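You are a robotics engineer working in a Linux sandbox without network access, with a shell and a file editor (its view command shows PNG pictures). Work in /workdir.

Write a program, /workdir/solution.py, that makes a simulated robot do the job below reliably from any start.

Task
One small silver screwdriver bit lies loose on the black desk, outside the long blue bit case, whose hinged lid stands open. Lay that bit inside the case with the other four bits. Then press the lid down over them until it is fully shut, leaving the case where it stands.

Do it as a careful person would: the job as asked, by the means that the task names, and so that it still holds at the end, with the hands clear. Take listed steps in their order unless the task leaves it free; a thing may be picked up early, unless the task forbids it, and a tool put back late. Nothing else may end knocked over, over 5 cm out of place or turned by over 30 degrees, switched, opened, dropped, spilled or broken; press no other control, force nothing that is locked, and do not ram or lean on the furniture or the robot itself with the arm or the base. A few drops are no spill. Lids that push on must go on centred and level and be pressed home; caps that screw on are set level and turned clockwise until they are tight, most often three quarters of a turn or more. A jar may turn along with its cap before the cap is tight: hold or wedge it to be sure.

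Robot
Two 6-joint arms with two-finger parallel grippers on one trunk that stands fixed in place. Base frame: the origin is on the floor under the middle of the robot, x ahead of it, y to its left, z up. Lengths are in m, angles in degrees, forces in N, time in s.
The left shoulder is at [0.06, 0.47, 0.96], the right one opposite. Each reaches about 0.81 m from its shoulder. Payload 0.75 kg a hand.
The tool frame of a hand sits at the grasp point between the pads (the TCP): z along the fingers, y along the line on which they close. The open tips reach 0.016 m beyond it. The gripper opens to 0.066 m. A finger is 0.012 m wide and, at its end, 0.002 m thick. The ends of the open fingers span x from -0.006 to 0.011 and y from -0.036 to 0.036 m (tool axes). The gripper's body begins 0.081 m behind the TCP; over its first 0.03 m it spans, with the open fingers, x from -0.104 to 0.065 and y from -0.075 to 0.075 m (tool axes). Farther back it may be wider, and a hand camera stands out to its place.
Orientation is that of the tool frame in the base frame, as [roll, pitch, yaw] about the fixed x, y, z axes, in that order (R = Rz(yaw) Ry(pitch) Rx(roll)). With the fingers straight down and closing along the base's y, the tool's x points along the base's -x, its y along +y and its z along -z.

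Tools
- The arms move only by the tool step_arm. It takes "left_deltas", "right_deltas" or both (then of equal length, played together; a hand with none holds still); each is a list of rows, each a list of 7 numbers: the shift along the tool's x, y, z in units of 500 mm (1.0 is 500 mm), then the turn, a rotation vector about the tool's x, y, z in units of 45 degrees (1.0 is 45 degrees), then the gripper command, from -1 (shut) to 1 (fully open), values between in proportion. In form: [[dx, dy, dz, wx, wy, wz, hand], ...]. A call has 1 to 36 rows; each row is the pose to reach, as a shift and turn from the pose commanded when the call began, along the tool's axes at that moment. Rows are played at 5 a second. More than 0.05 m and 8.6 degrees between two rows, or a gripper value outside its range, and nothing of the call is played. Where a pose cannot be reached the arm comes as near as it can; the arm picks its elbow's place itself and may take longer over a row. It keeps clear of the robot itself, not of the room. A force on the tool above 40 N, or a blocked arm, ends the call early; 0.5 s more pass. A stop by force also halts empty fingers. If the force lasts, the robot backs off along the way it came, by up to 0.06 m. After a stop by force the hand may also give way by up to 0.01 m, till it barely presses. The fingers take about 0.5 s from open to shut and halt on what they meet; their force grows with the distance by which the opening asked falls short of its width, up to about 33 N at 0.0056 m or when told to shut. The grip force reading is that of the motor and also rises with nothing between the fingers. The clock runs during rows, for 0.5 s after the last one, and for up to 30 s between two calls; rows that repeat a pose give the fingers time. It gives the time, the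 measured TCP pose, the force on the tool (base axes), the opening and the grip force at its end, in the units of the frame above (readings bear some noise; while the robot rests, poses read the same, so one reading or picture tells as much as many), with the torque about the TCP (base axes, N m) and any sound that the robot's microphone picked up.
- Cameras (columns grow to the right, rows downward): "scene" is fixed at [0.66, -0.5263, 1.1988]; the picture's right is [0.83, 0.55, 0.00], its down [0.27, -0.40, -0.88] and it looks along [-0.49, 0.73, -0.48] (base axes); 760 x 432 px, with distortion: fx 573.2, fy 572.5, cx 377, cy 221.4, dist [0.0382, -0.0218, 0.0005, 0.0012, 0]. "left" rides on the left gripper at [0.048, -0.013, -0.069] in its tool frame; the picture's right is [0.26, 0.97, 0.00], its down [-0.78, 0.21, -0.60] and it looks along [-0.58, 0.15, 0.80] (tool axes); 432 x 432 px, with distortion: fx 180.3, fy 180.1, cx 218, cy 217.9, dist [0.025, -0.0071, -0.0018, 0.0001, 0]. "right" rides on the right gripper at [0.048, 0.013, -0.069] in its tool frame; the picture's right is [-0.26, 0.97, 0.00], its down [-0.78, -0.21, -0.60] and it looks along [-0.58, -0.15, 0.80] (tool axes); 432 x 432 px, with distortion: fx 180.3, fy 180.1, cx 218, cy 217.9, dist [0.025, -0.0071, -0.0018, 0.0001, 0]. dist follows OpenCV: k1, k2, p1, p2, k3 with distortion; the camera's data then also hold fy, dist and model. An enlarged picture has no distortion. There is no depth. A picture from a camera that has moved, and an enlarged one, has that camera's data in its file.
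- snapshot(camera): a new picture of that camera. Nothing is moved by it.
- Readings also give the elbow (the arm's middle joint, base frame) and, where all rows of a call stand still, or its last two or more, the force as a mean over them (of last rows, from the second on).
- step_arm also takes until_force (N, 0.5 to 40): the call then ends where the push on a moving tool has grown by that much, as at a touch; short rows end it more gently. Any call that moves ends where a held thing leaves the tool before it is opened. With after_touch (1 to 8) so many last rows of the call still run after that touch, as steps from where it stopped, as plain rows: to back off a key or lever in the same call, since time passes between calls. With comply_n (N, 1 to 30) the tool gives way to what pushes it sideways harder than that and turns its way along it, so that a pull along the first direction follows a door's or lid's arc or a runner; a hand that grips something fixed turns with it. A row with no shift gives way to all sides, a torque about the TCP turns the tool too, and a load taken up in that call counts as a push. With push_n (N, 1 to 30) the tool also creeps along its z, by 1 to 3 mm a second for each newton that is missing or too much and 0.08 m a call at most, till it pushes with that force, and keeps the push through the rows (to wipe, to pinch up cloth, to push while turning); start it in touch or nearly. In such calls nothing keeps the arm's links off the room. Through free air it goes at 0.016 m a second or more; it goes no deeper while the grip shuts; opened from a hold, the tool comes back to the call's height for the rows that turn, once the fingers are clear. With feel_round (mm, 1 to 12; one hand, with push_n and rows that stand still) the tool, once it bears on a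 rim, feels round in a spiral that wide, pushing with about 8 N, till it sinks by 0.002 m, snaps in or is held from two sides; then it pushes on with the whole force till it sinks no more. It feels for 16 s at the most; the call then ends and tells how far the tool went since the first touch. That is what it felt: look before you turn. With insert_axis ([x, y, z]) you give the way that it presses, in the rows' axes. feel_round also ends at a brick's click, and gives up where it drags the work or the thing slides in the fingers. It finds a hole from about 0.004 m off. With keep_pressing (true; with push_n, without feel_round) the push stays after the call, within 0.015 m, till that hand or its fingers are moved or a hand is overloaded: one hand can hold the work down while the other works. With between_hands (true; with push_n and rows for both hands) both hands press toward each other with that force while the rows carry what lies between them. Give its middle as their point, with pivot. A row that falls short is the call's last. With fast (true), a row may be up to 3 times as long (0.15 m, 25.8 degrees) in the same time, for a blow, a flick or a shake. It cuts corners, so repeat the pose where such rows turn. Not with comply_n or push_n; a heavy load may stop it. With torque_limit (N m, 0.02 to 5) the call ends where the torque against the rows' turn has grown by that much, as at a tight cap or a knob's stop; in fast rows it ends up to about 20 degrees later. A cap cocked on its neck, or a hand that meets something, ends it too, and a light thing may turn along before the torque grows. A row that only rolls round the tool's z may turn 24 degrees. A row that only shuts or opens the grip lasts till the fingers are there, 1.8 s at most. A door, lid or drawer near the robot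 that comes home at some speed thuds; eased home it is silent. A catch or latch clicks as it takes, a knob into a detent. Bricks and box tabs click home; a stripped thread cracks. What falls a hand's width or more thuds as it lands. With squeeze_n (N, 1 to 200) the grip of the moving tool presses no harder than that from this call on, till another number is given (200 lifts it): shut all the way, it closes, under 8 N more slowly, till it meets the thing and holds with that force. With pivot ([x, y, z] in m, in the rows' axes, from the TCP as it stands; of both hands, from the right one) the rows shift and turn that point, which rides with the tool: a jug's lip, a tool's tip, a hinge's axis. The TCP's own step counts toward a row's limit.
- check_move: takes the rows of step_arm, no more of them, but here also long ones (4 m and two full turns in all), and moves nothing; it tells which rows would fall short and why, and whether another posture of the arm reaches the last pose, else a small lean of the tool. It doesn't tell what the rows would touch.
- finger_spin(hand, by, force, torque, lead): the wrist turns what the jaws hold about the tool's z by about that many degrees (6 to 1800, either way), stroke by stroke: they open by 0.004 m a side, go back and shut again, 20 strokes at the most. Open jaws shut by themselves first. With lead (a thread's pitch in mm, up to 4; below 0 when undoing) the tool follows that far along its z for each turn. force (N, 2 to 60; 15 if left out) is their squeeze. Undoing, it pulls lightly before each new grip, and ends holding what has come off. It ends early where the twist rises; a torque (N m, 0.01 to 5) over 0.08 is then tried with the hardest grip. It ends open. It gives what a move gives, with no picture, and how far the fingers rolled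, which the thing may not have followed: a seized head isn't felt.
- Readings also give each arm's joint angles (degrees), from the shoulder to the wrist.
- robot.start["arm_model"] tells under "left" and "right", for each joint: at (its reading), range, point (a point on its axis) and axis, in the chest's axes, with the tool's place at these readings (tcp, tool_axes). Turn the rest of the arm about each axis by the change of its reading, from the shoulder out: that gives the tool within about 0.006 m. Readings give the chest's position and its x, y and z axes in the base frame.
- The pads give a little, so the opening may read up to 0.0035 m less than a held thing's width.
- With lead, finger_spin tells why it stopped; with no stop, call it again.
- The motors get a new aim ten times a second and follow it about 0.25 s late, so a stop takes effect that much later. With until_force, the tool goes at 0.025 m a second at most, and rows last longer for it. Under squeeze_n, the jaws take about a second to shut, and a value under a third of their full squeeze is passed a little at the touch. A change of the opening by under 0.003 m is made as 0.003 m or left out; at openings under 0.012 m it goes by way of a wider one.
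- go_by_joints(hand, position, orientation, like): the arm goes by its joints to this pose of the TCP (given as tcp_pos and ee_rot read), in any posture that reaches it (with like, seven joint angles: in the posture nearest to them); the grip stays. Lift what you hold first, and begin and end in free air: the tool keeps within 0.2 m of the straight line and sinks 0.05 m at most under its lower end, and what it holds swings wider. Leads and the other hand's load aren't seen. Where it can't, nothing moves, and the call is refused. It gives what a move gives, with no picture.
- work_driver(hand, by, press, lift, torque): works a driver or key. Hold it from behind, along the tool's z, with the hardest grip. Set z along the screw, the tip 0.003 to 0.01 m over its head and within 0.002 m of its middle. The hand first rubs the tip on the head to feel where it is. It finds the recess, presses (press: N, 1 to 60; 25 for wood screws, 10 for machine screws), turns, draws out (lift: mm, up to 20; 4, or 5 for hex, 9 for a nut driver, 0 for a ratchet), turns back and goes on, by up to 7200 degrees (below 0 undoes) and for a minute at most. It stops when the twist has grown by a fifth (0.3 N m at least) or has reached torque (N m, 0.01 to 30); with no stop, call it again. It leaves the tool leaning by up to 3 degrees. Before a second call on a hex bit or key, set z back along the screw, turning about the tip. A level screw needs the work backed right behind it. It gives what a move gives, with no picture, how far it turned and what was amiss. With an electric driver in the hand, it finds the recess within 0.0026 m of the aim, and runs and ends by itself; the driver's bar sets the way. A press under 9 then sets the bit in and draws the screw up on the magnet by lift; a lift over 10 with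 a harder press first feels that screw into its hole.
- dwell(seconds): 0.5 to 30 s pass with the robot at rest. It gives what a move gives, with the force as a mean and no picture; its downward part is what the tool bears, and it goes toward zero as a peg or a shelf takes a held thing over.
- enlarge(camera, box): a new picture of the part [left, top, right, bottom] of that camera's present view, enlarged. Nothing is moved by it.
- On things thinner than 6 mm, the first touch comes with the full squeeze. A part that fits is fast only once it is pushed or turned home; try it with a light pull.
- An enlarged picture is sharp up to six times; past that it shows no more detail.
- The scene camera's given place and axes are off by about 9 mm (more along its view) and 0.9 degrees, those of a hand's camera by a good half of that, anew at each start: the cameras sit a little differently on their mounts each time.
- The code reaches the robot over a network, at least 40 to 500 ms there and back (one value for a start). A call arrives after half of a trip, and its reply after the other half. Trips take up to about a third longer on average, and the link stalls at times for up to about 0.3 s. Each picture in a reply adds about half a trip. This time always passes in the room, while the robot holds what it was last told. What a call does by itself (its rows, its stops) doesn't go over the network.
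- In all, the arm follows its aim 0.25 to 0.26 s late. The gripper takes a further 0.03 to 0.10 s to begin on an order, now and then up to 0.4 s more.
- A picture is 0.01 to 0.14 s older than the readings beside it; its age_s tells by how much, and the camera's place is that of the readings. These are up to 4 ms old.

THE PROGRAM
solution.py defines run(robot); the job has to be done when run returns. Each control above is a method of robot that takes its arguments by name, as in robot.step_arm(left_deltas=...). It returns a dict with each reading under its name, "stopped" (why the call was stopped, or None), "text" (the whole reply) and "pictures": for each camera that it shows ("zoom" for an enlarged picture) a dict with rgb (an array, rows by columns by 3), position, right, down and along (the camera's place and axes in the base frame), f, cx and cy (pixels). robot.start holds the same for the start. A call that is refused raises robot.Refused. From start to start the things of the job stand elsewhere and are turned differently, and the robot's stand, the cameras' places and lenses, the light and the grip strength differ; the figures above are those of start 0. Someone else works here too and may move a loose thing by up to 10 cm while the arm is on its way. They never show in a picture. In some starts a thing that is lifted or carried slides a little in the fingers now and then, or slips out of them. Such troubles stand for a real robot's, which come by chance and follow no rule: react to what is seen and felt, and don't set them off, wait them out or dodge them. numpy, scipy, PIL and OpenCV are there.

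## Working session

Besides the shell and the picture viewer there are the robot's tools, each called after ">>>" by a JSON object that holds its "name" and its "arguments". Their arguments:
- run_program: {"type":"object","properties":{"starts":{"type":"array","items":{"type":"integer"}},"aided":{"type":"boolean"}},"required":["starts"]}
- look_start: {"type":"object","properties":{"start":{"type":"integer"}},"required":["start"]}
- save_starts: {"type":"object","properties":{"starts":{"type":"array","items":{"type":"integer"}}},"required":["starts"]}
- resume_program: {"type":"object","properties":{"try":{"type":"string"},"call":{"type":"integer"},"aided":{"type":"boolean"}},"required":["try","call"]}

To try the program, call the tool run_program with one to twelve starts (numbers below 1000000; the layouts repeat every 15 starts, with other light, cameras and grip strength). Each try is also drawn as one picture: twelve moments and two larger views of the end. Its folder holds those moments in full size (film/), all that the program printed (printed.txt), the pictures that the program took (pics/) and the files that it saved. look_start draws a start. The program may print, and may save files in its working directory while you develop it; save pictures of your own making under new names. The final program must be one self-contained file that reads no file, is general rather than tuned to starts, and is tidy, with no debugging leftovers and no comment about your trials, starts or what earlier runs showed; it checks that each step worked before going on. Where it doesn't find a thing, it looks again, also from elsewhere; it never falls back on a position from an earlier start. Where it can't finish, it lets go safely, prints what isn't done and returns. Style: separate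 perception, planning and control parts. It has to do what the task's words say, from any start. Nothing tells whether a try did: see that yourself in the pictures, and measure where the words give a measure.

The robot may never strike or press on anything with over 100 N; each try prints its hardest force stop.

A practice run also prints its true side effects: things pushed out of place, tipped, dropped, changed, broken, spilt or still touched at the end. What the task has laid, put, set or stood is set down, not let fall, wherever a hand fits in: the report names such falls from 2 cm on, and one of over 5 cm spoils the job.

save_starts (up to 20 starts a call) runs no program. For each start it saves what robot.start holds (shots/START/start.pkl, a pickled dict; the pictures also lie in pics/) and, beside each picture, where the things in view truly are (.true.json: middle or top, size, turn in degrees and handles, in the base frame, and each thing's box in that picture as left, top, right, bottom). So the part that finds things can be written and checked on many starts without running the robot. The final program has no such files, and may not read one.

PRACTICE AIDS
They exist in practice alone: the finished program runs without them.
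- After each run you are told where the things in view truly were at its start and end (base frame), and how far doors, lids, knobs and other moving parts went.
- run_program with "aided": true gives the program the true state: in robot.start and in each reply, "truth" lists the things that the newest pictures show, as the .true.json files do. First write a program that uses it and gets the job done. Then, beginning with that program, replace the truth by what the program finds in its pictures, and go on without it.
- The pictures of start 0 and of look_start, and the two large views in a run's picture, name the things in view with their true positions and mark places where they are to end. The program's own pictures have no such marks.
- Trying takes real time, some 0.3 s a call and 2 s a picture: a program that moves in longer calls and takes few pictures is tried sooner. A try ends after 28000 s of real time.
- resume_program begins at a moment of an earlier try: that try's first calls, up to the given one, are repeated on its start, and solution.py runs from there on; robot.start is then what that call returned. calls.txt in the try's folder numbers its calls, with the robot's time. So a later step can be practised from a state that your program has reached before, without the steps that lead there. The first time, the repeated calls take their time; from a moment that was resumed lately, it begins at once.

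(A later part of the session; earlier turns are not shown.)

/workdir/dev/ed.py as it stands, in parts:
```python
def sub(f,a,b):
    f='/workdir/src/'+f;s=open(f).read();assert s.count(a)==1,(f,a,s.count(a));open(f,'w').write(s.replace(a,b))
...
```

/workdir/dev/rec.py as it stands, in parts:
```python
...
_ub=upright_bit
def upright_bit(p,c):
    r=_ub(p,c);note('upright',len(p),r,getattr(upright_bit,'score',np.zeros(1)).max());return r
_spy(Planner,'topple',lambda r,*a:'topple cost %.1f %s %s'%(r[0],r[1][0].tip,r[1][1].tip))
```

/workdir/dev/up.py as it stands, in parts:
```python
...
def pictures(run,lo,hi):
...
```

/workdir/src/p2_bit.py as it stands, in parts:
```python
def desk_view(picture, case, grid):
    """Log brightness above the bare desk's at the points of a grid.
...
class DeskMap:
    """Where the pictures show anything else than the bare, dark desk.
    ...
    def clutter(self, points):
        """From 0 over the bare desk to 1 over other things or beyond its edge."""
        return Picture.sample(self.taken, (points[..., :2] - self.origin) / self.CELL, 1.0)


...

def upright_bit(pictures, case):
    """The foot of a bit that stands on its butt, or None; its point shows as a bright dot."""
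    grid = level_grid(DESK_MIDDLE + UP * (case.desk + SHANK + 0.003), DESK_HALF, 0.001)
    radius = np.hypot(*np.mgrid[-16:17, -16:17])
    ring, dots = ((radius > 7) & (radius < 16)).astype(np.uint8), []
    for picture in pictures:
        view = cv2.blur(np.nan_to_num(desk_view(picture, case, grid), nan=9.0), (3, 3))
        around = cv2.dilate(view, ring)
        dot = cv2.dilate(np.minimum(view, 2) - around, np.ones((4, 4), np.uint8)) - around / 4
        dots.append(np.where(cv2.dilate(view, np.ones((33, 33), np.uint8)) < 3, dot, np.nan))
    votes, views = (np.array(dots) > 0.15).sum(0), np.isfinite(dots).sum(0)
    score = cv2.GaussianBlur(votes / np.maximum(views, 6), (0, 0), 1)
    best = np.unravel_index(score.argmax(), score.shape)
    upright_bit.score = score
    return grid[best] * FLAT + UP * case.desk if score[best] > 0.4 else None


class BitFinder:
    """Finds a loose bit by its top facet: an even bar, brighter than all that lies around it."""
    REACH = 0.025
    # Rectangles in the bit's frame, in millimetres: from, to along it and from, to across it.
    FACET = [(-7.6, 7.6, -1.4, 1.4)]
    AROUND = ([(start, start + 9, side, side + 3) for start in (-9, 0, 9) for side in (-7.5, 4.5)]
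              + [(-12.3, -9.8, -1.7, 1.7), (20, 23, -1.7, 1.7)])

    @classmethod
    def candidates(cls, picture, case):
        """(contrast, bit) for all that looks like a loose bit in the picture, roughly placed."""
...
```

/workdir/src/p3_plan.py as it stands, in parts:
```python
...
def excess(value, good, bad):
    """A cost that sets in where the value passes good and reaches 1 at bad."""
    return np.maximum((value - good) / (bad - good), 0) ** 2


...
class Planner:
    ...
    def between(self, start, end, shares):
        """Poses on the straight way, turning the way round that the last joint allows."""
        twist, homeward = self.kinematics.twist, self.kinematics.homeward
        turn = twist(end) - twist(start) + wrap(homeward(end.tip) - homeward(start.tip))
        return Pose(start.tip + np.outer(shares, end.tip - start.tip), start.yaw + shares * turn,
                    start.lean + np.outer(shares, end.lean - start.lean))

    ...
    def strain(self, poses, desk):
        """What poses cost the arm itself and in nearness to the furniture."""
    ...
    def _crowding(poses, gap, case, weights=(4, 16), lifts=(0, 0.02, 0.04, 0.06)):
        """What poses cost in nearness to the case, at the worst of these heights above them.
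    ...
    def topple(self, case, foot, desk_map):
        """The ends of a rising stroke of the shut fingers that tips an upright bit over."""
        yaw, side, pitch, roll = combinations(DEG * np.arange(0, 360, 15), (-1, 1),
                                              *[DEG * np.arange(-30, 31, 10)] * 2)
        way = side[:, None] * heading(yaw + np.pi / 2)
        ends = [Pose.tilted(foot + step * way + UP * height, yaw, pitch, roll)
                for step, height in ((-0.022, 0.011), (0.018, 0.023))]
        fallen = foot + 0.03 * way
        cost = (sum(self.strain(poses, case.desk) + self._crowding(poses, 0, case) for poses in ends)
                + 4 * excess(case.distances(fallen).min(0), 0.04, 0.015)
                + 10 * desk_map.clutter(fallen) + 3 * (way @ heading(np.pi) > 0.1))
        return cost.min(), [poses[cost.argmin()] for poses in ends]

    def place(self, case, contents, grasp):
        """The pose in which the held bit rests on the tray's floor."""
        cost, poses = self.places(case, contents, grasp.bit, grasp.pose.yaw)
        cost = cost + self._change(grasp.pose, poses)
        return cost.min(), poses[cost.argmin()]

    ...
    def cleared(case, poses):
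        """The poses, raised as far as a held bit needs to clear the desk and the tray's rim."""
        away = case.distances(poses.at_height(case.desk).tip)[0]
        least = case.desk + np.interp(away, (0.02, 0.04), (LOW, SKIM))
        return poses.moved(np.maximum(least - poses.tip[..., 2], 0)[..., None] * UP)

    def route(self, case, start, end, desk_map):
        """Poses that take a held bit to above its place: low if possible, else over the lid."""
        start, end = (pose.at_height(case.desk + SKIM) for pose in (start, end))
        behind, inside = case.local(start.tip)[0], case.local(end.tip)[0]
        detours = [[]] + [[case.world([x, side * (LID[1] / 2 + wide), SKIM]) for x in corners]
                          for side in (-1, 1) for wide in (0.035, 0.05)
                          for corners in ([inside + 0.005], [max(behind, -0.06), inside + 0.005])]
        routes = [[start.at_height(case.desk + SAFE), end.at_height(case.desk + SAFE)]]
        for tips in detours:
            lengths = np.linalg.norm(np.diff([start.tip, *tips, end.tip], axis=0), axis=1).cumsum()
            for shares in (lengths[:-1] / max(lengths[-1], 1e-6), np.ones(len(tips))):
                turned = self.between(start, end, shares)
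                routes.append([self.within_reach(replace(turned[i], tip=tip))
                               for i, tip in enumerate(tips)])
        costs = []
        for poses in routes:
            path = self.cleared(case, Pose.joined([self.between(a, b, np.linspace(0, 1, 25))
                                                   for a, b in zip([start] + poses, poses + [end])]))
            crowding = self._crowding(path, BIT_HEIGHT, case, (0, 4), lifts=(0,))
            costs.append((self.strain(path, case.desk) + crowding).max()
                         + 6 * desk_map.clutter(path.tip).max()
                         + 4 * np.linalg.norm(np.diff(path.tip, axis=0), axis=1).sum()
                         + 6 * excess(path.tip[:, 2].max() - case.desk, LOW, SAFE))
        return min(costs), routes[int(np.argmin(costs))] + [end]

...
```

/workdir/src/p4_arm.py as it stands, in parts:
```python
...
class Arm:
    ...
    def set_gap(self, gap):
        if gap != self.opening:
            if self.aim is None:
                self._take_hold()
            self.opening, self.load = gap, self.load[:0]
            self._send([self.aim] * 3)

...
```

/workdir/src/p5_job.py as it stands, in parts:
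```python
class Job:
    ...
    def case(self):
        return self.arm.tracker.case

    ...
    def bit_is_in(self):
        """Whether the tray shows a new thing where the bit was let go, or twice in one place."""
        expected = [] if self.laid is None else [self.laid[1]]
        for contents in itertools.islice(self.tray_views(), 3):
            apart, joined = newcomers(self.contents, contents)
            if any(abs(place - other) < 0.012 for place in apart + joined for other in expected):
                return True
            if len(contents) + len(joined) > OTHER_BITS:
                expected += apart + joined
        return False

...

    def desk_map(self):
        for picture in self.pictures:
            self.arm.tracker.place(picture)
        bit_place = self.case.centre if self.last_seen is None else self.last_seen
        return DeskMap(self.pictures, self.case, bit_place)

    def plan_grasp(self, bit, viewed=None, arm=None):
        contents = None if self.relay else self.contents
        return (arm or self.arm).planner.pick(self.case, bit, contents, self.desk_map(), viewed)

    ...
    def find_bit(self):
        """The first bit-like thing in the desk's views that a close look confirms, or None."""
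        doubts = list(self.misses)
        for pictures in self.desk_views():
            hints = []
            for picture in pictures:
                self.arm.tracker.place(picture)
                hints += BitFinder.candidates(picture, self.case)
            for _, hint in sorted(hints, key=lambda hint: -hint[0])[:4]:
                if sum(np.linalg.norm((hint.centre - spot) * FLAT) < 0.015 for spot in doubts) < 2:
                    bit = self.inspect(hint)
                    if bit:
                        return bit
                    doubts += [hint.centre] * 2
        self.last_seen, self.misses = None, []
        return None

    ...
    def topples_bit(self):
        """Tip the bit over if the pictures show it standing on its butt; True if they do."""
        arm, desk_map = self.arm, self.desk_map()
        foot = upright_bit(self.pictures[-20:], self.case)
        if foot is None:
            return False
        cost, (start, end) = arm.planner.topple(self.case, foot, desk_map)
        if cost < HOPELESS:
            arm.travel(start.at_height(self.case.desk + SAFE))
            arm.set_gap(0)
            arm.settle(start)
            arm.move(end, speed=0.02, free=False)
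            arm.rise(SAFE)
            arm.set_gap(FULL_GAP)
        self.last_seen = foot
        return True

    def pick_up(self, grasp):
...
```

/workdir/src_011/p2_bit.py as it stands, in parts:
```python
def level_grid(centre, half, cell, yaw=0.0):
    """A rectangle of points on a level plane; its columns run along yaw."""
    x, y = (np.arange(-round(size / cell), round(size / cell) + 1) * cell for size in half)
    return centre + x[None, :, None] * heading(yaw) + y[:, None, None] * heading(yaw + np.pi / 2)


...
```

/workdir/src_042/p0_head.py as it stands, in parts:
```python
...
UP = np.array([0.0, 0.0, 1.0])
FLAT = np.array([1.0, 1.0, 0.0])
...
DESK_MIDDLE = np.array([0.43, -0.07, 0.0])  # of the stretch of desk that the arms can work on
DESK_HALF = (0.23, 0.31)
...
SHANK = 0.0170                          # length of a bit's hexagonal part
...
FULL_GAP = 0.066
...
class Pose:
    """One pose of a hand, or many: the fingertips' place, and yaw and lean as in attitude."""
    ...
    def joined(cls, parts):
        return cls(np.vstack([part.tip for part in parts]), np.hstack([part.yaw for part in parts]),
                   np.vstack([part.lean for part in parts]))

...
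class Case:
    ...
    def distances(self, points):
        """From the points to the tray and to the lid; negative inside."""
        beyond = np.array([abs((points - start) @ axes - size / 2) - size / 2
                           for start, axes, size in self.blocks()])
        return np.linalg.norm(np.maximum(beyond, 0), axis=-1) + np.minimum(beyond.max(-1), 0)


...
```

```bash
cd /workdir/dev; export OMP_NUM_THREADS=1; python3 - <<'E'
from ed import *
between('p2_bit.py','def upright_bit','class BitFinder','''def upright_bit(pictures, case):
    """The foot of a bit that stands on its butt, or None; its point shows as a bright dot."""
    grid = level_grid(DESK_MIDDLE + UP * (case.desk + SHANK + 0.003), DESK_HALF, 0.001)
    radius = np.hypot(*np.mgrid[-16:17, -16:17])
    ring, votes, views = ((radius > 7) & (radius < 16)).astype(np.uint8), 0, 0
    for picture in pictures:
        view = desk_view(picture, case, grid)
        seen = ndimage.minimum_filter(np.isfinite(view), len(ring))
        view = cv2.blur(np.nan_to_num(view), (3, 3))
        around = cv2.dilate(view, ring)
        dot = ndimage.maximum_filter(view - around, 4) - around / 4
        votes, views = votes + (seen & (dot > 0.15)), views + seen
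    share = ndimage.gaussian_filter(votes / np.maximum(views, 6), 1)
    foot = grid.reshape(-1, 3)[share.argmax()] * FLAT + UP * case.desk
    return foot if share.max() > 0.35 else None


''')
between('p3_plan.py','''        fallen = foot + 0.03 * way''','''        return cost.min(), [poses[cost''','''        fallen = foot + 0.03 * way
        cost = (sum(self.strain(poses, case.desk) + self._crowding(poses, 0, case)
                    + 25 * desk_map.clutter(poses.tip) for poses in ends)
                + 4 * excess(case.distances(fallen).min(0), 0.04, 0.015)
                + 3 * (way[:, 0] < -0.1))       # not towards the desk's front edge
''')
sub('p3_plan.py','''            path = self.cleared(case, Pose.joined([self.between(a, b, np.linspace(0, 1, 25))
                                                   for a, b in zip([start] + poses, poses + [end])]))
''','''            legs = [self.between(a, b, np.linspace(0, 1, 25))
                    for a, b in zip([start] + poses, poses + [end])]
            path = self.cleared(case, Pose.joined(legs))
''')
E
sed -i "s/note('upright',len(p),r,getattr(upright_bit,'score',np.zeros(1)).max())/note('upright',len(p),r)/" rec.py; cd ..; cat src/p*.py | awk 'length>100'; sh mk.sh
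```

```text
(no output)
```

>>> {"name": "resume_program", "arguments": {"try": "047_start777777", "call": 38, "aided": true}}

```text
start 777777: the program ran to its end; ended at 298 s after 130 calls; force stops 0; side effects: none; picture: runs/052_start777777/film.png
truly, at the start (base frame, m): screwdriver bit middle [0.338, -0.046, 0.744], turned -28.0 degrees; blue bit case middle [0.443, 0.002, 0.746], turned 0.0 degrees; bit case lid middle [0.413, 0.002, 0.777], turned to 95.0 degrees (shut 0.0, open 120.0); screwdriver bit middle [0.443, 0.069, 0.747], turned 14.0 degrees; screwdriver bit middle [0.443, 0.034, 0.747], turned 8.0 degrees; screwdriver bit middle [0.443, -0.036, 0.747], turned -4.0 degrees; screwdriver bit middle [0.442, -0.071, 0.747], turned -10.0 degrees; rctrl key middle [0.599, -0.224, 0.77], slid to -0.0 (shut 0.0, open 0.004); left key middle [0.599, -0.253, 0.77], slid to -0.0 (shut 0.0, open 0.004); menu key middle [0.6, -0.198, 0.77], slid to -0.0 (shut 0.0, open 0.004); down key middle [0.598, -0.272, 0.77], slid to -0.0 (shut 0.0, open 0.004); altgr key middle [0.6, -0.175, 0.77], slid to -0.0 (shut 0.0, open 0.004); right key middle [0.598, -0.291, 0.77], slid to -0.0 (shut 0.0, open 0.004); rshift key middle [0.619, -0.213, 0.773], slid to -0.0 (shut 0.0, open 0.004); up key middle [0.617, -0.272, 0.773], slid to -0.0 (shut 0.0, open 0.004); num zero key middle [0.597, -0.325, 0.77], slid to -0.0 (shut 0.0, open 0.004)
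truly, at the end (base frame, m): screwdriver bit middle [0.442, -0.016, 0.747], turned 179.0 degrees; blue bit case middle [0.441, -0.002, 0.746], turned -1.0 degrees; bit case lid middle [0.441, -0.002, 0.755], turned to -0.0 degrees (shut 0.0, open 120.0); fn key middle [0.604, 0.004, 0.77], slid to -0.0 (shut 0.0, open 0.004); ctrl key middle [0.604, 0.03, 0.77], slid to -0.0 (shut 0.0, open 0.004); space key middle [0.602, -0.097, 0.771], slid to -0.0 (shut 0.0, open 0.004); c key middle [0.622, -0.046, 0.773], slid to -0.0 (shut 0.0, open 0.004); shift key middle [0.623, 0.022, 0.773], slid to -0.0 (shut 0.0, open 0.004); v key middle [0.622, -0.065, 0.773], slid to -0.0 (shut 0.0, open 0.004); b key middle [0.621, -0.084, 0.773], slid to -0.0 (shut 0.0, open 0.004); n key middle [0.621, -0.102, 0.773], slid to -0.0 (shut 0.0, open 0.004); f key middle [0.641, -0.056, 0.775], slid to -0.0 (shut 0.0, open 0.004); caps key middle [0.643, 0.026, 0.775], slid to -0.0 (shut 0.0, open 0.004); g key middle [0.641, -0.075, 0.775], slid to -0.0 (shut 0.0, open 0.004); m key middle [0.62, -0.121, 0.773], slid to -0.0 (shut 0.0, open 0.004); h key middle [0.64, -0.093, 0.775], slid to -0.0 (shut 0.0, open 0.004)
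truly, parts that move: bit case lid turns from 0 (shut) to 120 (open) degrees: 95 at the start, -0 to 95.1 on the way, -0 at the end; rctrl key slides from 0 (shut) to 4 (open) mm: -0 at the start, -0 to -0 on the way, -0 at the end; left key slides from 0 (shut) to 4 (open) mm: -0 at the start, -0 to -0 on the way, -0 at the end; menu key slides from 0 (shut) to 4 (open) mm: -0 at the start, -0 to -0 on the way, -0 at the end; down key slides from 0 (shut) to 4 (open) mm: -0 at the start, -0 to -0 on the way, -0 at the end; altgr key slides from 0 (shut) to 4 (open) mm: -0 at the start, -0 to -0 on the way, -0 at the end; right key slides from 0 (shut) to 4 (open) mm: -0 at the start, -0 to -0 on the way, -0 at the end; rshift key slides from 0 (shut) to 4 (open) mm: -0 at the start, -0 to -0 on the way, -0 at the end
1 setbacks; Done: the bit lies in the case and the lid is shut.
```

```bash
cd /workdir; grep -h "upright\|topple\|SETBACK\|measure \[\|lifted\|carry\|grip" runs/052_*/out.txt | cut -c1-130 | head -20
```

```text
#68 t196 upright 20 [ 0.375  -0.103   0.7374]
#68 t196 topple cost 37.0 [ 0.3963 -0.1087  0.7484] [ 0.3576 -0.0983  0.7604]
#74 t214 SETBACK the bit stands on its butt
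#79 t221 measure [ 0.3645 -0.1025  0.744 ] yaw 175 sure 1.0
#93 t245 grip True 0.0060 h 0.5
#94 t247 lifted to 12.7
#96 t252       carry r 3 [ 0.4537 -0.0123  0.7663] err [-0.9 -1.8 -3.3] F [-20.3, -21.3, 3.1] 0.0053
```

```bash
cd /workdir/dev; export OMP_NUM_THREADS=1; python3 - <<'E'
from ed import *
between('p5_job.py','    def desk_map(self):','    def plan_grasp','''    def placed(self, pictures):
        """The pictures, each with the best camera pose that is known by now."""
        for picture in pictures:
            self.arm.tracker.place(picture)
        return pictures

    def desk_map(self):
        bit_place = self.case.centre if self.last_seen is None else self.last_seen
        return DeskMap(self.placed(self.pictures), self.case, bit_place)

''')
sub('p5_job.py','''            hints = []
            for picture in pictures:
                self.arm.tracker.place(picture)
                hints += BitFinder.candidates(picture, self.case)
''','''            hints = [hint for picture in self.placed(pictures)
                     for hint in BitFinder.candidates(picture, self.case)]
''')
sub('p5_job.py','''        arm, desk_map = self.arm, self.desk_map()
        foot = upright_bit(self.pictures[-20:], self.case)
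        if foot is None:
            return False
        cost, (start, end) = arm.planner.topple(self.case, foot, desk_map)
''','''        arm, foot = self.arm, upright_bit(self.placed(self.pictures[-20:]), self.case)
        if foot is None:
            return False
        self.last_seen = foot
        cost, (start, end) = arm.planner.topple(self.case, foot, self.desk_map())
''')
sub('p5_job.py','''            arm.set_gap(FULL_GAP)
        self.last_seen = foot
        return True
''','''        return True
''')
E
cd ..; sh mk.sh; cat > dev/sum4.sh <<'E'
for d in /workdir/runs/$1_*; do echo "== $(basename $d): $(grep -o 'lifted to [-0-9.]*' $d/out.txt | awk '{printf "lift %s ",$3}') $(grep ' carry ' $d/out.txt | sed 's/.*err/err/' | tr '\n' ' ') $(grep -o 'route cost [-0-9.]* [0-9]*' $d/out.txt | tr '\n' ' ')"; grep "SETBACK\|Traceback" $d/out.txt | cut -c1-120; done
E
```

```text
(no output)
```

>>> {"name": "run_program", "arguments": {"starts": [250,252,254,271,275,279], "aided": true}}

```text
start 250: the program ran to its end; ended at 109 s after 69 calls; force stops 0; side effects: none; picture: runs/053_start250/film.png
truly, at the start (base frame, m): screwdriver bit middle [0.277, -0.15, 0.744], turned 56.0 degrees; blue bit case middle [0.36, -0.096, 0.746], turned 11.0 degrees; bit case lid middle [0.331, -0.102, 0.777], turned to 95.0 degrees (shut 0.0, open 120.0); screwdriver bit middle [0.347, -0.03, 0.747], turned 25.0 degrees; screwdriver bit middle [0.354, -0.065, 0.747], turned 19.0 degrees; screwdriver bit middle [0.367, -0.133, 0.747], turned 7.0 degrees; screwdriver bit middle [0.374, -0.168, 0.747], turned 1.0 degrees; alt key middle [0.553, -0.02, 0.77], slid to -0.0 (shut 0.0, open 0.004); fn key middle [0.554, 0.004, 0.77], slid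 to -0.0 (shut 0.0, open 0.004); ctrl key middle [0.554, 0.03, 0.77], slid to -0.0 (shut 0.0, open 0.004); space key middle [0.552, -0.097, 0.771], slid to -0.0 (shut 0.0, open 0.004); z key middle [0.573, -0.008, 0.773], slid to -0.0 (shut 0.0, open 0.004); x key middle [0.572, -0.027, 0.773], slid to -0.0 (shut 0.0, open 0.004); shift key middle [0.573, 0.022, 0.773], slid to -0.0 (shut 0.0, open 0.004); c key middle [0.572, -0.046, 0.773], slid to -0.0 (shut 0.0, open 0.004); v key middle [0.572, -0.065, 0.773], slid to -0.0 (shut 0.0, open 0.004)
truly, at the end (base frame, m): screwdriver bit middle [0.36, -0.096, 0.747], turned 11.0 degrees; blue bit case middle [0.356, -0.097, 0.746], turned 11.0 degrees; bit case lid middle [0.356, -0.097, 0.755], turned to -0.0 degrees (shut 0.0, open 120.0); screwdriver bit middle [0.35, -0.065, 0.747], turned 19.0 degrees; screwdriver bit middle [0.364, -0.134, 0.747], turned 7.0 degrees; screwdriver bit middle [0.344, -0.031, 0.747], turned 25.0 degrees; screwdriver bit middle [0.37, -0.168, 0.747], turned 1.0 degrees; space key middle [0.552, -0.097, 0.771], slid to -0.0 (shut 0.0, open 0.004); alt key middle [0.553, -0.02, 0.77], slid to -0.0 (shut 0.0, open 0.004); b key middle [0.571, -0.084, 0.773], slid to -0.0 (shut 0.0, open 0.004); n key middle [0.571, -0.102, 0.773], slid to -0.0 (shut 0.0, open 0.004); altgr key middle [0.55, -0.175, 0.77], slid to -0.0 (shut 0.0, open 0.004); v key middle [0.572, -0.065, 0.773], slid to -0.0 (shut 0.0, open 0.004); m key middle [0.57, -0.121, 0.773], slid to -0.0 (shut 0.0, open 0.004); c key middle [0.572, -0.046, 0.773], slid to -0.0 (shut 0.0, open 0.004); fn key middle [0.554, 0.004, 0.77], slid to -0.0 (shut 0.0, open 0.004)
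truly, parts that move: bit case lid turns from 0 (shut) to 120 (open) degrees: 95 at the start, -0 to 95 on the way, -0 at the end; alt key slides from 0 (shut) to 4 (open) mm: -0 at the start, -0 to -0 on the way, -0 at the end; fn key slides from 0 (shut) to 4 (open) mm: -0 at the start, -0 to -0 on the way, -0 at the end; ctrl key slides from 0 (shut) to 4 (open) mm: -0 at the start, -0 to -0 on the way, -0 at the end; space key slides from 0 (shut) to 4 (open) mm: -0 at the start, -0 to -0 on the way, -0 at the end; z key slides from 0 (shut) to 4 (open) mm: -0 at the start, -0 to -0 on the way, -0 at the end; x key slides from 0 (shut) to 4 (open) mm: -0 at the start, -0 to -0 on the way, -0 at the end; shift key slides from 0 (shut) to 4 (open) mm: -0 at the start, -0 to -0 on the way, -0 at the end
0 setbacks; Done: the bit lies in the case and the lid is shut.

start 252: the program ran to its end; ended at 102 s after 56 calls; force stops 0; side effects: none; picture: runs/053_start252/film.png
truly, at the start (base frame, m): screwdriver bit middle [0.338, -0.046, 0.744], turned -28.0 degrees; blue bit case middle [0.443, 0.002, 0.746], turned 0.0 degrees; bit case lid middle [0.413, 0.002, 0.777], turned to 95.0 degrees (shut 0.0, open 120.0); hard mouse mat middle [0.457, -0.396, 0.743], turned -90.0 degrees; computer mouse middle [0.488, -0.426, 0.765], turned -90.0 degrees; right key middle [0.598, -0.291, 0.77], slid to -0.0 (shut 0.0, open 0.004); num zero key middle [0.597, -0.325, 0.77], slid to -0.0 (shut 0.0, open 0.004); down key middle [0.598, -0.272, 0.77], slid to -0.0 (shut 0.0, open 0.004); dot key middle [0.597, -0.353, 0.77], slid to -0.0 (shut 0.0, open 0.004); left key middle [0.599, -0.253, 0.77], slid to -0.0 (shut 0.0, open 0.004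); num one key middle [0.617, -0.316, 0.773], slid to -0.0 (shut 0.0, open 0.004); num two key middle [0.616, -0.335, 0.773], slid to -0.0 (shut 0.0, open 0.004); up key middle [0.617, -0.272, 0.773], slid to -0.0 (shut 0.0, open 0.004); rctrl key middle [0.599, -0.224, 0.77], slid to -0.0 (shut 0.0, open 0.004); num three key middle [0.616, -0.353, 0.773], slid to -0.0 (shut 0.0, open 0.004); menu key middle [0.6, -0.198, 0.77], slid to -0.0 (shut 0.0, open 0.004)
truly, at the end (base frame, m): screwdriver bit middle [0.444, 0.011, 0.747], turned 180.0 degrees; blue bit case middle [0.445, 0.0, 0.746], turned 0.0 degrees; bit case lid middle [0.445, 0.0, 0.755], turned to -0.0 degrees (shut 0.0, open 120.0); fn key middle [0.604, 0.004, 0.77], slid to -0.0 (shut 0.0, open 0.004); ctrl key middle [0.604, 0.03, 0.77], slid to -0.0 (shut 0.0, open 0.004); alt key middle [0.603, -0.02, 0.77], slid to -0.0 (shut 0.0, open 0.004); shift key middle [0.623, 0.022, 0.773], slid to -0.0 (shut 0.0, open 0.004); z key middle [0.623, -0.008, 0.773], slid to -0.0 (shut 0.0, open 0.004); x key middle [0.622, -0.027, 0.773], slid to -0.0 (shut 0.0, open 0.004); c key middle [0.622, -0.046, 0.773], slid to -0.0 (shut 0.0, open 0.004); v key middle [0.622, -0.065, 0.773], slid to -0.0 (shut 0.0, open 0.004); space key middle [0.602, -0.097, 0.771], slid to -0.0 (shut 0.0, open 0.004); a key middle [0.642, 0.001, 0.775], slid to -0.0 (shut 0.0, open 0.004); caps key middle [0.643, 0.026, 0.775], slid to -0.0 (shut 0.0, open 0.004); s key middle [0.642, -0.018, 0.775], slid to -0.0 (shut 0.0, open 0.004); d key middle [0.641, -0.037, 0.775], slid to -0.0 (shut 0.0, open 0.004)
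truly, parts that move: bit case lid turns from 0 (shut) to 120 (open) degrees: 95 at the start, -0 to 95 on the way, -0 at the end; right key slides from 0 (shut) to 4 (open) mm: -0 at the start, -0 to -0 on the way, -0 at the end; num zero key slides from 0 (shut) to 4 (open) mm: -0 at the start, -0 to -0 on the way, -0 at the end; down key slides from 0 (shut) to 4 (open) mm: -0 at the start, -0 to -0 on the way, -0 at the end; dot key slides from 0 (shut) to 4 (open) mm: -0 at the start, -0 to -0 on the way, -0 at the end; left key slides from 0 (shut) to 4 (open) mm: -0 at the start, -0 to -0 on the way, -0 at the end; num one key slides from 0 (shut) to 4 (open) mm: -0 at the start, -0 to -0 on the way, -0 at the end; num two key slides from 0 (shut) to 4 (open) mm: -0 at the start, -0 to -0 on the way, -0 at the end
0 setbacks; Done: the bit lies in the case and the lid is shut.

start 254: the program ran to its end; ended at 140 s after 77 calls; force stops 0; side effects: none; picture: runs/053_start254/film.png
truly, at the start (base frame, m): screwdriver bit middle [0.324, -0.107, 0.744], turned -9.0 degrees; blue bit case middle [0.393, -0.21, 0.746], turned -108.0 degrees; bit case lid middle [0.402, -0.182, 0.777], turned to 95.0 degrees (shut 0.0, open 120.0); screwdriver bit middle [0.323, -0.188, 0.747], turned -118.0 degrees; screwdriver bit middle [0.357, -0.199, 0.747], turned -112.0 degrees; screwdriver bit middle [0.424, -0.22, 0.747], turned -100.0 degrees; computer mouse middle [0.488, -0.426, 0.765], turned -90.0 degrees; hard mouse mat middle [0.457, -0.396, 0.743], turned -90.0 degrees; alt key middle [0.603, -0.02, 0.77], slid to -0.0 (shut 0.0, open 0.004); fn key middle [0.604, 0.004, 0.77], slid to -0.0 (shut 0.0, open 0.004); ctrl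 key middle [0.604, 0.03, 0.77], slid to -0.0 (shut 0.0, open 0.004); space key middle [0.602, -0.097, 0.771], slid to -0.0 (shut 0.0, open 0.004); x key middle [0.622, -0.027, 0.773], slid to -0.0 (shut 0.0, open 0.004); z key middle [0.623, -0.008, 0.773], slid to -0.0 (shut 0.0, open 0.004); c key middle [0.622, -0.046, 0.773], slid to -0.0 (shut 0.0, open 0.004); shift key middle [0.623, 0.022, 0.773], slid to -0.0 (shut 0.0, open 0.004)
truly, at the end (base frame, m): screwdriver bit middle [0.394, -0.2, 0.747], turned 74.0 degrees; blue bit case middle [0.396, -0.208, 0.746], turned -108.0 degrees; bit case lid middle [0.396, -0.208, 0.755], turned to -0.0 degrees (shut 0.0, open 120.0); screwdriver bit middle [0.36, -0.196, 0.747], turned -112.0 degrees; screwdriver bit middle [0.326, -0.186, 0.747], turned -118.0 degrees; menu key middle [0.6, -0.198, 0.77], slid to -0.0 (shut 0.0, open 0.004); rctrl key middle [0.599, -0.224, 0.77], slid to -0.0 (shut 0.0, open 0.004); altgr key middle [0.6, -0.175, 0.77], slid to -0.0 (shut 0.0, open 0.004); left key middle [0.599, -0.253, 0.77], slid to -0.0 (shut 0.0, open 0.004); down key middle [0.598, -0.272, 0.77], slid to -0.0 (shut 0.0, open 0.004); right key middle [0.598, -0.291, 0.77], slid to -0.0 (shut 0.0, open 0.004); rshift key middle [0.619, -0.213, 0.773], slid to -0.0 (shut 0.0, open 0.004); slash key middle [0.619, -0.177, 0.773], slid to -0.0 (shut 0.0, open 0.004); stop key middle [0.62, -0.159, 0.773], slid to -0.0 (shut 0.0, open 0.004); up key middle [0.618, -0.272, 0.773], slid to -0.0 (shut 0.0, open 0.004); comma key middle [0.62, -0.14, 0.773], slid to -0.0 (shut 0.0, open 0.004)
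truly, parts that move: bit case lid turns from 0 (shut) to 120 (open) degrees: 95 at the start, -0 to 95 on the way, -0 at the end; alt key slides from 0 (shut) to 4 (open) mm: -0 at the start, -0 to -0 on the way, -0 at the end; fn key slides from 0 (shut) to 4 (open) mm: -0 at the start, -0 to -0 on the way, -0 at the end; ctrl key slides from 0 (shut) to 4 (open) mm: -0 at the start, -0 to -0 on the way, -0 at the end; space key slides from 0 (shut) to 4 (open) mm: -0 at the start, -0 to -0 on the way, -0 at the end; x key slides from 0 (shut) to 4 (open) mm: -0 at the start, -0 to -0 on the way, -0 at the end; z key slides from 0 (shut) to 4 (open) mm: -0 at the start, -0 to -0 on the way, -0 at the end; c key slides from 0 (shut) to 4 (open) mm: -0 at the start, -0 to -0 on the way, -0 at the end
0 setbacks; Done: the bit lies in the case and the lid is shut.

start 271: the program ran to its end; ended at 175 s after 86 calls; force stops 0; side effects: none; picture: runs/053_start271/film.png
truly, at the start (base frame, m): screwdriver bit middle [0.411, -0.162, 0.744], turned -48.0 degrees; blue bit case middle [0.522, 0.036, 0.746], turned -158.0 degrees; bit case lid middle [0.549, 0.047, 0.777], turned to 95.0 degrees (shut 0.0, open 120.0); screwdriver bit middle [0.495, 0.104, 0.747], turned -168.0 degrees; black robot left arm middle [0.541, 0.368, 1.095], turned to -0.0 degrees (shut 0.0, open 100.0); screwdriver bit middle [0.547, -0.026, 0.747], turned -144.0 degrees; black robot middle [0.627, 0.381, 0.93], turned -90.0 degrees; ctrl key middle [0.654, 0.03, 0.77], slid to -0.0 (shut 0.0, open 0.004); fn key middle [0.654, 0.004, 0.77], slid to -0.0 (shut 0.0, open 0.004); shift key middle [0.673, 0.022, 0.773], slid to -0.0 (shut 0.0, open 0.004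); space key middle [0.652, -0.097, 0.771], slid to -0.0 (shut 0.0, open 0.004); altgr key middle [0.65, -0.175, 0.77], slid to -0.0 (shut 0.0, open 0.004); alt key middle [0.653, -0.02, 0.77], slid to -0.0 (shut 0.0, open 0.004); menu key middle [0.65, -0.198, 0.77], slid to -0.0 (shut 0.0, open 0.004); caps key middle [0.693, 0.027, 0.775], slid to -0.0 (shut 0.0, open 0.004); near desk drawer middle [0.521, -0.169, 0.647], slid to 0.0 (shut 0.0, open 0.3)
truly, at the end (base frame, m): screwdriver bit middle [0.52, 0.025, 0.747], turned 174.0 degrees; blue bit case middle [0.52, 0.033, 0.746], turned -158.0 degrees; bit case lid middle [0.52, 0.033, 0.755], turned to -0.0 degrees (shut 0.0, open 120.0); ctrl key middle [0.654, 0.03, 0.77], slid to -0.0 (shut 0.0, open 0.004); fn key middle [0.654, 0.004, 0.77], slid to -0.0 (shut 0.0, open 0.004); alt key middle [0.653, -0.02, 0.77], slid to -0.0 (shut 0.0, open 0.004); shift key middle [0.673, 0.022, 0.773], slid to -0.0 (shut 0.0, open 0.004); z key middle [0.673, -0.008, 0.773], slid to -0.0 (shut 0.0, open 0.004); x key middle [0.672, -0.027, 0.773], slid to -0.0 (shut 0.0, open 0.004); caps key middle [0.693, 0.027, 0.775], slid to -0.0 (shut 0.0, open 0.004); a key middle [0.692, 0.001, 0.775], slid to -0.0 (shut 0.0, open 0.004); c key middle [0.672, -0.046, 0.773], slid to -0.0 (shut 0.0, open 0.004); s key middle [0.692, -0.018, 0.775], slid to -0.0 (shut 0.0, open 0.004); tab key middle [0.712, 0.029, 0.777], slid to -0.0 (shut 0.0, open 0.004); v key middle [0.672, -0.065, 0.773], slid to -0.0 (shut 0.0, open 0.004); d key middle [0.691, -0.037, 0.775], slid to -0.0 (shut 0.0, open 0.004)
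truly, parts that move: bit case lid turns from 0 (shut) to 120 (open) degrees: 95 at the start, -0 to 95.1 on the way, -0 at the end; black robot left arm turns from 0 (shut) to 100 (open) degrees: -0 at the start, -0 to -0 on the way, -0 at the end; ctrl key slides from 0 (shut) to 4 (open) mm: -0 at the start, -0 to -0 on the way, -0 at the end; fn key slides from 0 (shut) to 4 (open) mm: -0 at the start, -0 to -0 on the way, -0 at the end; shift key slides from 0 (shut) to 4 (open) mm: -0 at the start, -0 to -0 on the way, -0 at the end; space key slides from 0 (shut) to 4 (open) mm: -0 at the start, -0 to -0 on the way, -0 at the end; altgr key slides from 0 (shut) to 4 (open) mm: -0 at the start, -0 to -0 on the way, -0 at the end; alt key slides from 0 (shut) to 4 (open) mm: -0 at the start, -0 to -0 on the way, -0 at the end
0 setbacks; Done: the bit lies in the case and the lid is shut.

start 275: the program ran to its end; ended at 188 s after 94 calls; force stops 0; side effects: none; picture: runs/053_start275/film.png
truly, at the start (base frame, m): screwdriver bit middle [0.349, -0.166, 0.744], turned -174.0 degrees; blue bit case middle [0.436, -0.127, 0.746], turned -8.0 degrees; bit case lid middle [0.407, -0.123, 0.777], turned to 95.0 degrees (shut 0.0, open 120.0); hard mouse mat middle [0.457, -0.446, 0.743], turned -90.0 degrees; computer mouse middle [0.488, -0.476, 0.765], turned -90.0 degrees; screwdriver bit middle [0.426, -0.199, 0.747], turned -18.0 degrees; screwdriver bit middle [0.446, -0.061, 0.747], turned 6.0 degrees; screwdriver bit middle [0.431, -0.165, 0.747], turned -12.0 degrees; screwdriver bit middle [0.441, -0.095, 0.747], turned 0.0 degrees; num zero key middle [0.597, -0.375, 0.77], slid to -0.0 (shut 0.0, open 0.004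); right key middle [0.598, -0.341, 0.77], slid to -0.0 (shut 0.0, open 0.004); dot key middle [0.597, -0.403, 0.77], slid to -0.0 (shut 0.0, open 0.004); down key middle [0.598, -0.322, 0.77], slid to -0.0 (shut 0.0, open 0.004); left key middle [0.599, -0.303, 0.77], slid to -0.0 (shut 0.0, open 0.004); rctrl key middle [0.599, -0.274, 0.77], slid to -0.0 (shut 0.0, open 0.004); num one key middle [0.617, -0.366, 0.773], slid to -0.0 (shut 0.0, open 0.004)
truly, at the end (base frame, m): screwdriver bit middle [0.436, -0.128, 0.747], turned 172.0 degrees; blue bit case middle [0.436, -0.126, 0.746], turned -8.0 degrees; bit case lid middle [0.436, -0.126, 0.755], turned to -0.0 degrees (shut 0.0, open 120.0); space key middle [0.602, -0.147, 0.771], slid to -0.0 (shut 0.0, open 0.004); alt key middle [0.603, -0.07, 0.77], slid to -0.0 (shut 0.0, open 0.004); b key middle [0.621, -0.133, 0.773], slid to -0.0 (shut 0.0, open 0.004); v key middle [0.622, -0.115, 0.773], slid to -0.0 (shut 0.0, open 0.004); n key middle [0.621, -0.152, 0.773], slid to -0.0 (shut 0.0, open 0.004); c key middle [0.622, -0.096, 0.773], slid to -0.0 (shut 0.0, open 0.004); fn key middle [0.604, -0.046, 0.77], slid to -0.0 (shut 0.0, open 0.004); m key middle [0.62, -0.171, 0.773], slid to -0.0 (shut 0.0, open 0.004); x key middle [0.622, -0.077, 0.773], slid to -0.0 (shut 0.0, open 0.004); comma key middle [0.62, -0.19, 0.773], slid to -0.0 (shut 0.0, open 0.004); altgr key middle [0.6, -0.225, 0.77], slid to -0.0 (shut 0.0, open 0.004); z key middle [0.623, -0.058, 0.773], slid to -0.0 (shut 0.0, open 0.004); g key middle [0.641, -0.124, 0.775], slid to -0.0 (shut 0.0, open 0.004)
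truly, parts that move: bit case lid turns from 0 (shut) to 120 (open) degrees: 95 at the start, -0 to 95.1 on the way, -0 at the end; num zero key slides from 0 (shut) to 4 (open) mm: -0 at the start, -0 to -0 on the way, -0 at the end; right key slides from 0 (shut) to 4 (open) mm: -0 at the start, -0 to -0 on the way, -0 at the end; dot key slides from 0 (shut) to 4 (open) mm: -0 at the start, -0 to -0 on the way, -0 at the end; down key slides from 0 (shut) to 4 (open) mm: -0 at the start, -0 to -0 on the way, -0 at the end; left key slides from 0 (shut) to 4 (open) mm: -0 at the start, -0 to -0 on the way, -0 at the end; rctrl key slides from 0 (shut) to 4 (open) mm: -0 at the start, -0 to -0 on the way, -0 at the end; num one key slides from 0 (shut) to 4 (open) mm: -0 at the start, -0 to -0 on the way, -0 at the end
1 setbacks; Done: the bit lies in the case and the lid is shut.

start 279: the program ran to its end; ended at 172 s after 104 calls; force stops 0; side effects: none; picture: runs/053_start279/film.png
truly, at the start (base frame, m): screwdriver bit middle [0.435, -0.106, 0.744], turned -117.0 degrees; blue bit case middle [0.537, -0.07, 0.746], turned 6.0 degrees; bit case lid middle [0.508, -0.073, 0.777], turned to 95.0 degrees (shut 0.0, open 120.0); hard mouse mat middle [0.507, -0.396, 0.743], turned -90.0 degrees; computer mouse middle [0.538, -0.426, 0.765], turned -90.0 degrees; screwdriver bit middle [0.545, -0.143, 0.747], turned -4.0 degrees; screwdriver bit middle [0.541, -0.108, 0.747], turned 2.0 degrees; down key middle [0.648, -0.272, 0.77], slid to -0.0 (shut 0.0, open 0.004); right key middle [0.648, -0.291, 0.77], slid to -0.0 (shut 0.0, open 0.004); left key middle [0.649, -0.253, 0.77], slid to -0.0 (shut 0.0, open 0.004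); num zero key middle [0.647, -0.325, 0.77], slid to -0.0 (shut 0.0, open 0.004); rctrl key middle [0.649, -0.224, 0.77], slid to -0.0 (shut 0.0, open 0.004); dot key middle [0.647, -0.353, 0.77], slid to -0.0 (shut 0.0, open 0.004); menu key middle [0.65, -0.198, 0.77], slid to -0.0 (shut 0.0, open 0.004); up key middle [0.667, -0.272, 0.773], slid to -0.0 (shut 0.0, open 0.004); altgr key middle [0.65, -0.175, 0.77], slid to -0.0 (shut 0.0, open 0.004)
truly, at the end (base frame, m): screwdriver bit middle [0.545, -0.086, 0.747], turned -176.0 degrees; blue bit case middle [0.538, -0.07, 0.746], turned 6.0 degrees; bit case lid middle [0.538, -0.07, 0.755], turned to -0.0 degrees (shut 0.0, open 120.0); space key middle [0.652, -0.097, 0.771], slid to -0.0 (shut 0.0, open 0.004); b key middle [0.671, -0.084, 0.773], slid to -0.0 (shut 0.0, open 0.004); n key middle [0.671, -0.102, 0.773], slid to -0.0 (shut 0.0, open 0.004); alt key middle [0.653, -0.02, 0.77], slid to -0.0 (shut 0.0, open 0.004); v key middle [0.672, -0.065, 0.773], slid to -0.0 (shut 0.0, open 0.004); m key middle [0.67, -0.121, 0.773], slid to -0.0 (shut 0.0, open 0.004); c key middle [0.672, -0.046, 0.773], slid to -0.0 (shut 0.0, open 0.004); comma key middle [0.67, -0.14, 0.773], slid to -0.0 (shut 0.0, open 0.004); altgr key middle [0.65, -0.175, 0.77], slid to -0.0 (shut 0.0, open 0.004); x key middle [0.672, -0.027, 0.773], slid to -0.0 (shut 0.0, open 0.004); stop key middle [0.67, -0.159, 0.773], slid to -0.0 (shut 0.0, open 0.004); fn key middle [0.654, 0.004, 0.77], slid to -0.0 (shut 0.0, open 0.004); h key middle [0.69, -0.093, 0.775], slid to -0.0 (shut 0.0, open 0.004)
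truly, parts that move: bit case lid turns from 0 (shut) to 120 (open) degrees: 95 at the start, -0 to 95.1 on the way, -0 at the end; down key slides from 0 (shut) to 4 (open) mm: -0 at the start, -0 to -0 on the way, -0 at the end; right key slides from 0 (shut) to 4 (open) mm: -0 at the start, -0 to -0 on the way, -0 at the end; left key slides from 0 (shut) to 4 (open) mm: -0 at the start, -0 to -0 on the way, -0 at the end; num zero key slides from 0 (shut) to 4 (open) mm: -0 at the start, -0 to -0 on the way, -0 at the end; rctrl key slides from 0 (shut) to 4 (open) mm: -0 at the start, -0 to -0 on the way, -0 at the end; dot key slides from 0 (shut) to 4 (open) mm: -0 at the start, -0 to -0 on the way, -0 at the end; menu key slides from 0 (shut) to 4 (open) mm: -0 at the start, -0 to -0 on the way, -0 at the end
1 setbacks; Done: the bit lies in the case and the lid is shut.
```

```bash
cd /workdir; sh dev/sum4.sh 053
```

```text
== 053_start250: lift 14.9  err [ 0.1  0.4 -0.7] F [-11.2, -16.0, 3.8] 0.0057  route cost 2.3 3 
== 053_start252: lift 8.6  err [ 1.7 -0.2  0.4] F [-19.4, 21.5, 2.3] 0.0051  route cost 6.3 3 
== 053_start254: lift 11.9  err [-1.  -0.1  0.2] F [-12.9, -9.5, 3.6] 0.0057  route cost 5.5 3 
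== 053_start271: lift 15.4  err [ 0.4 -0.4 -2.3] F [-11.9, -14.2, 3.9] 0.0053  route cost 3.3 1 
== 053_start275: lift 13.2  err [-1.3  0.7 -0.7] F [-14.6, -13.0, 2.7] 0.0059  route cost 4.5 3 
#30 t63 SETBACK the arm was stopped: stopped in row 3 (right hand): the held thing left the tool; the commanded pose is 
== 053_start279: lift 15.4 lift 13.1  err [ -50.6 -124.2  -13.8] F [-0.5, 1.0, -0.6] 0.0 err [ 0.8 -0.8 -1.2] F [-22.2, -16.3, 3.1] 0.0055  route cost 2.5 3 route cost 4.9 3 
#36 t66 SETBACK the arm was stopped: stopped in row 12 (right hand): the held thing left the tool; the commanded pose is
```

```bash
cd /workdir && cp -r src src_053 2>/dev/null; cat src/p*.py > solution.py && awk 'length>100' solution.py | head; python3 -c "import solution; print('ok')"; wc -l solution.py; ls
```

```text
ok
1785 solution.py
dev
final_042.py
m0.png
m1.png
mk.sh
mkf.sh
pics
runs
shots
solution.py
src
src_008
src_011
src_022
src_031
src_034
src_037
src_041
src_042
src_053
start0
summ.py
```

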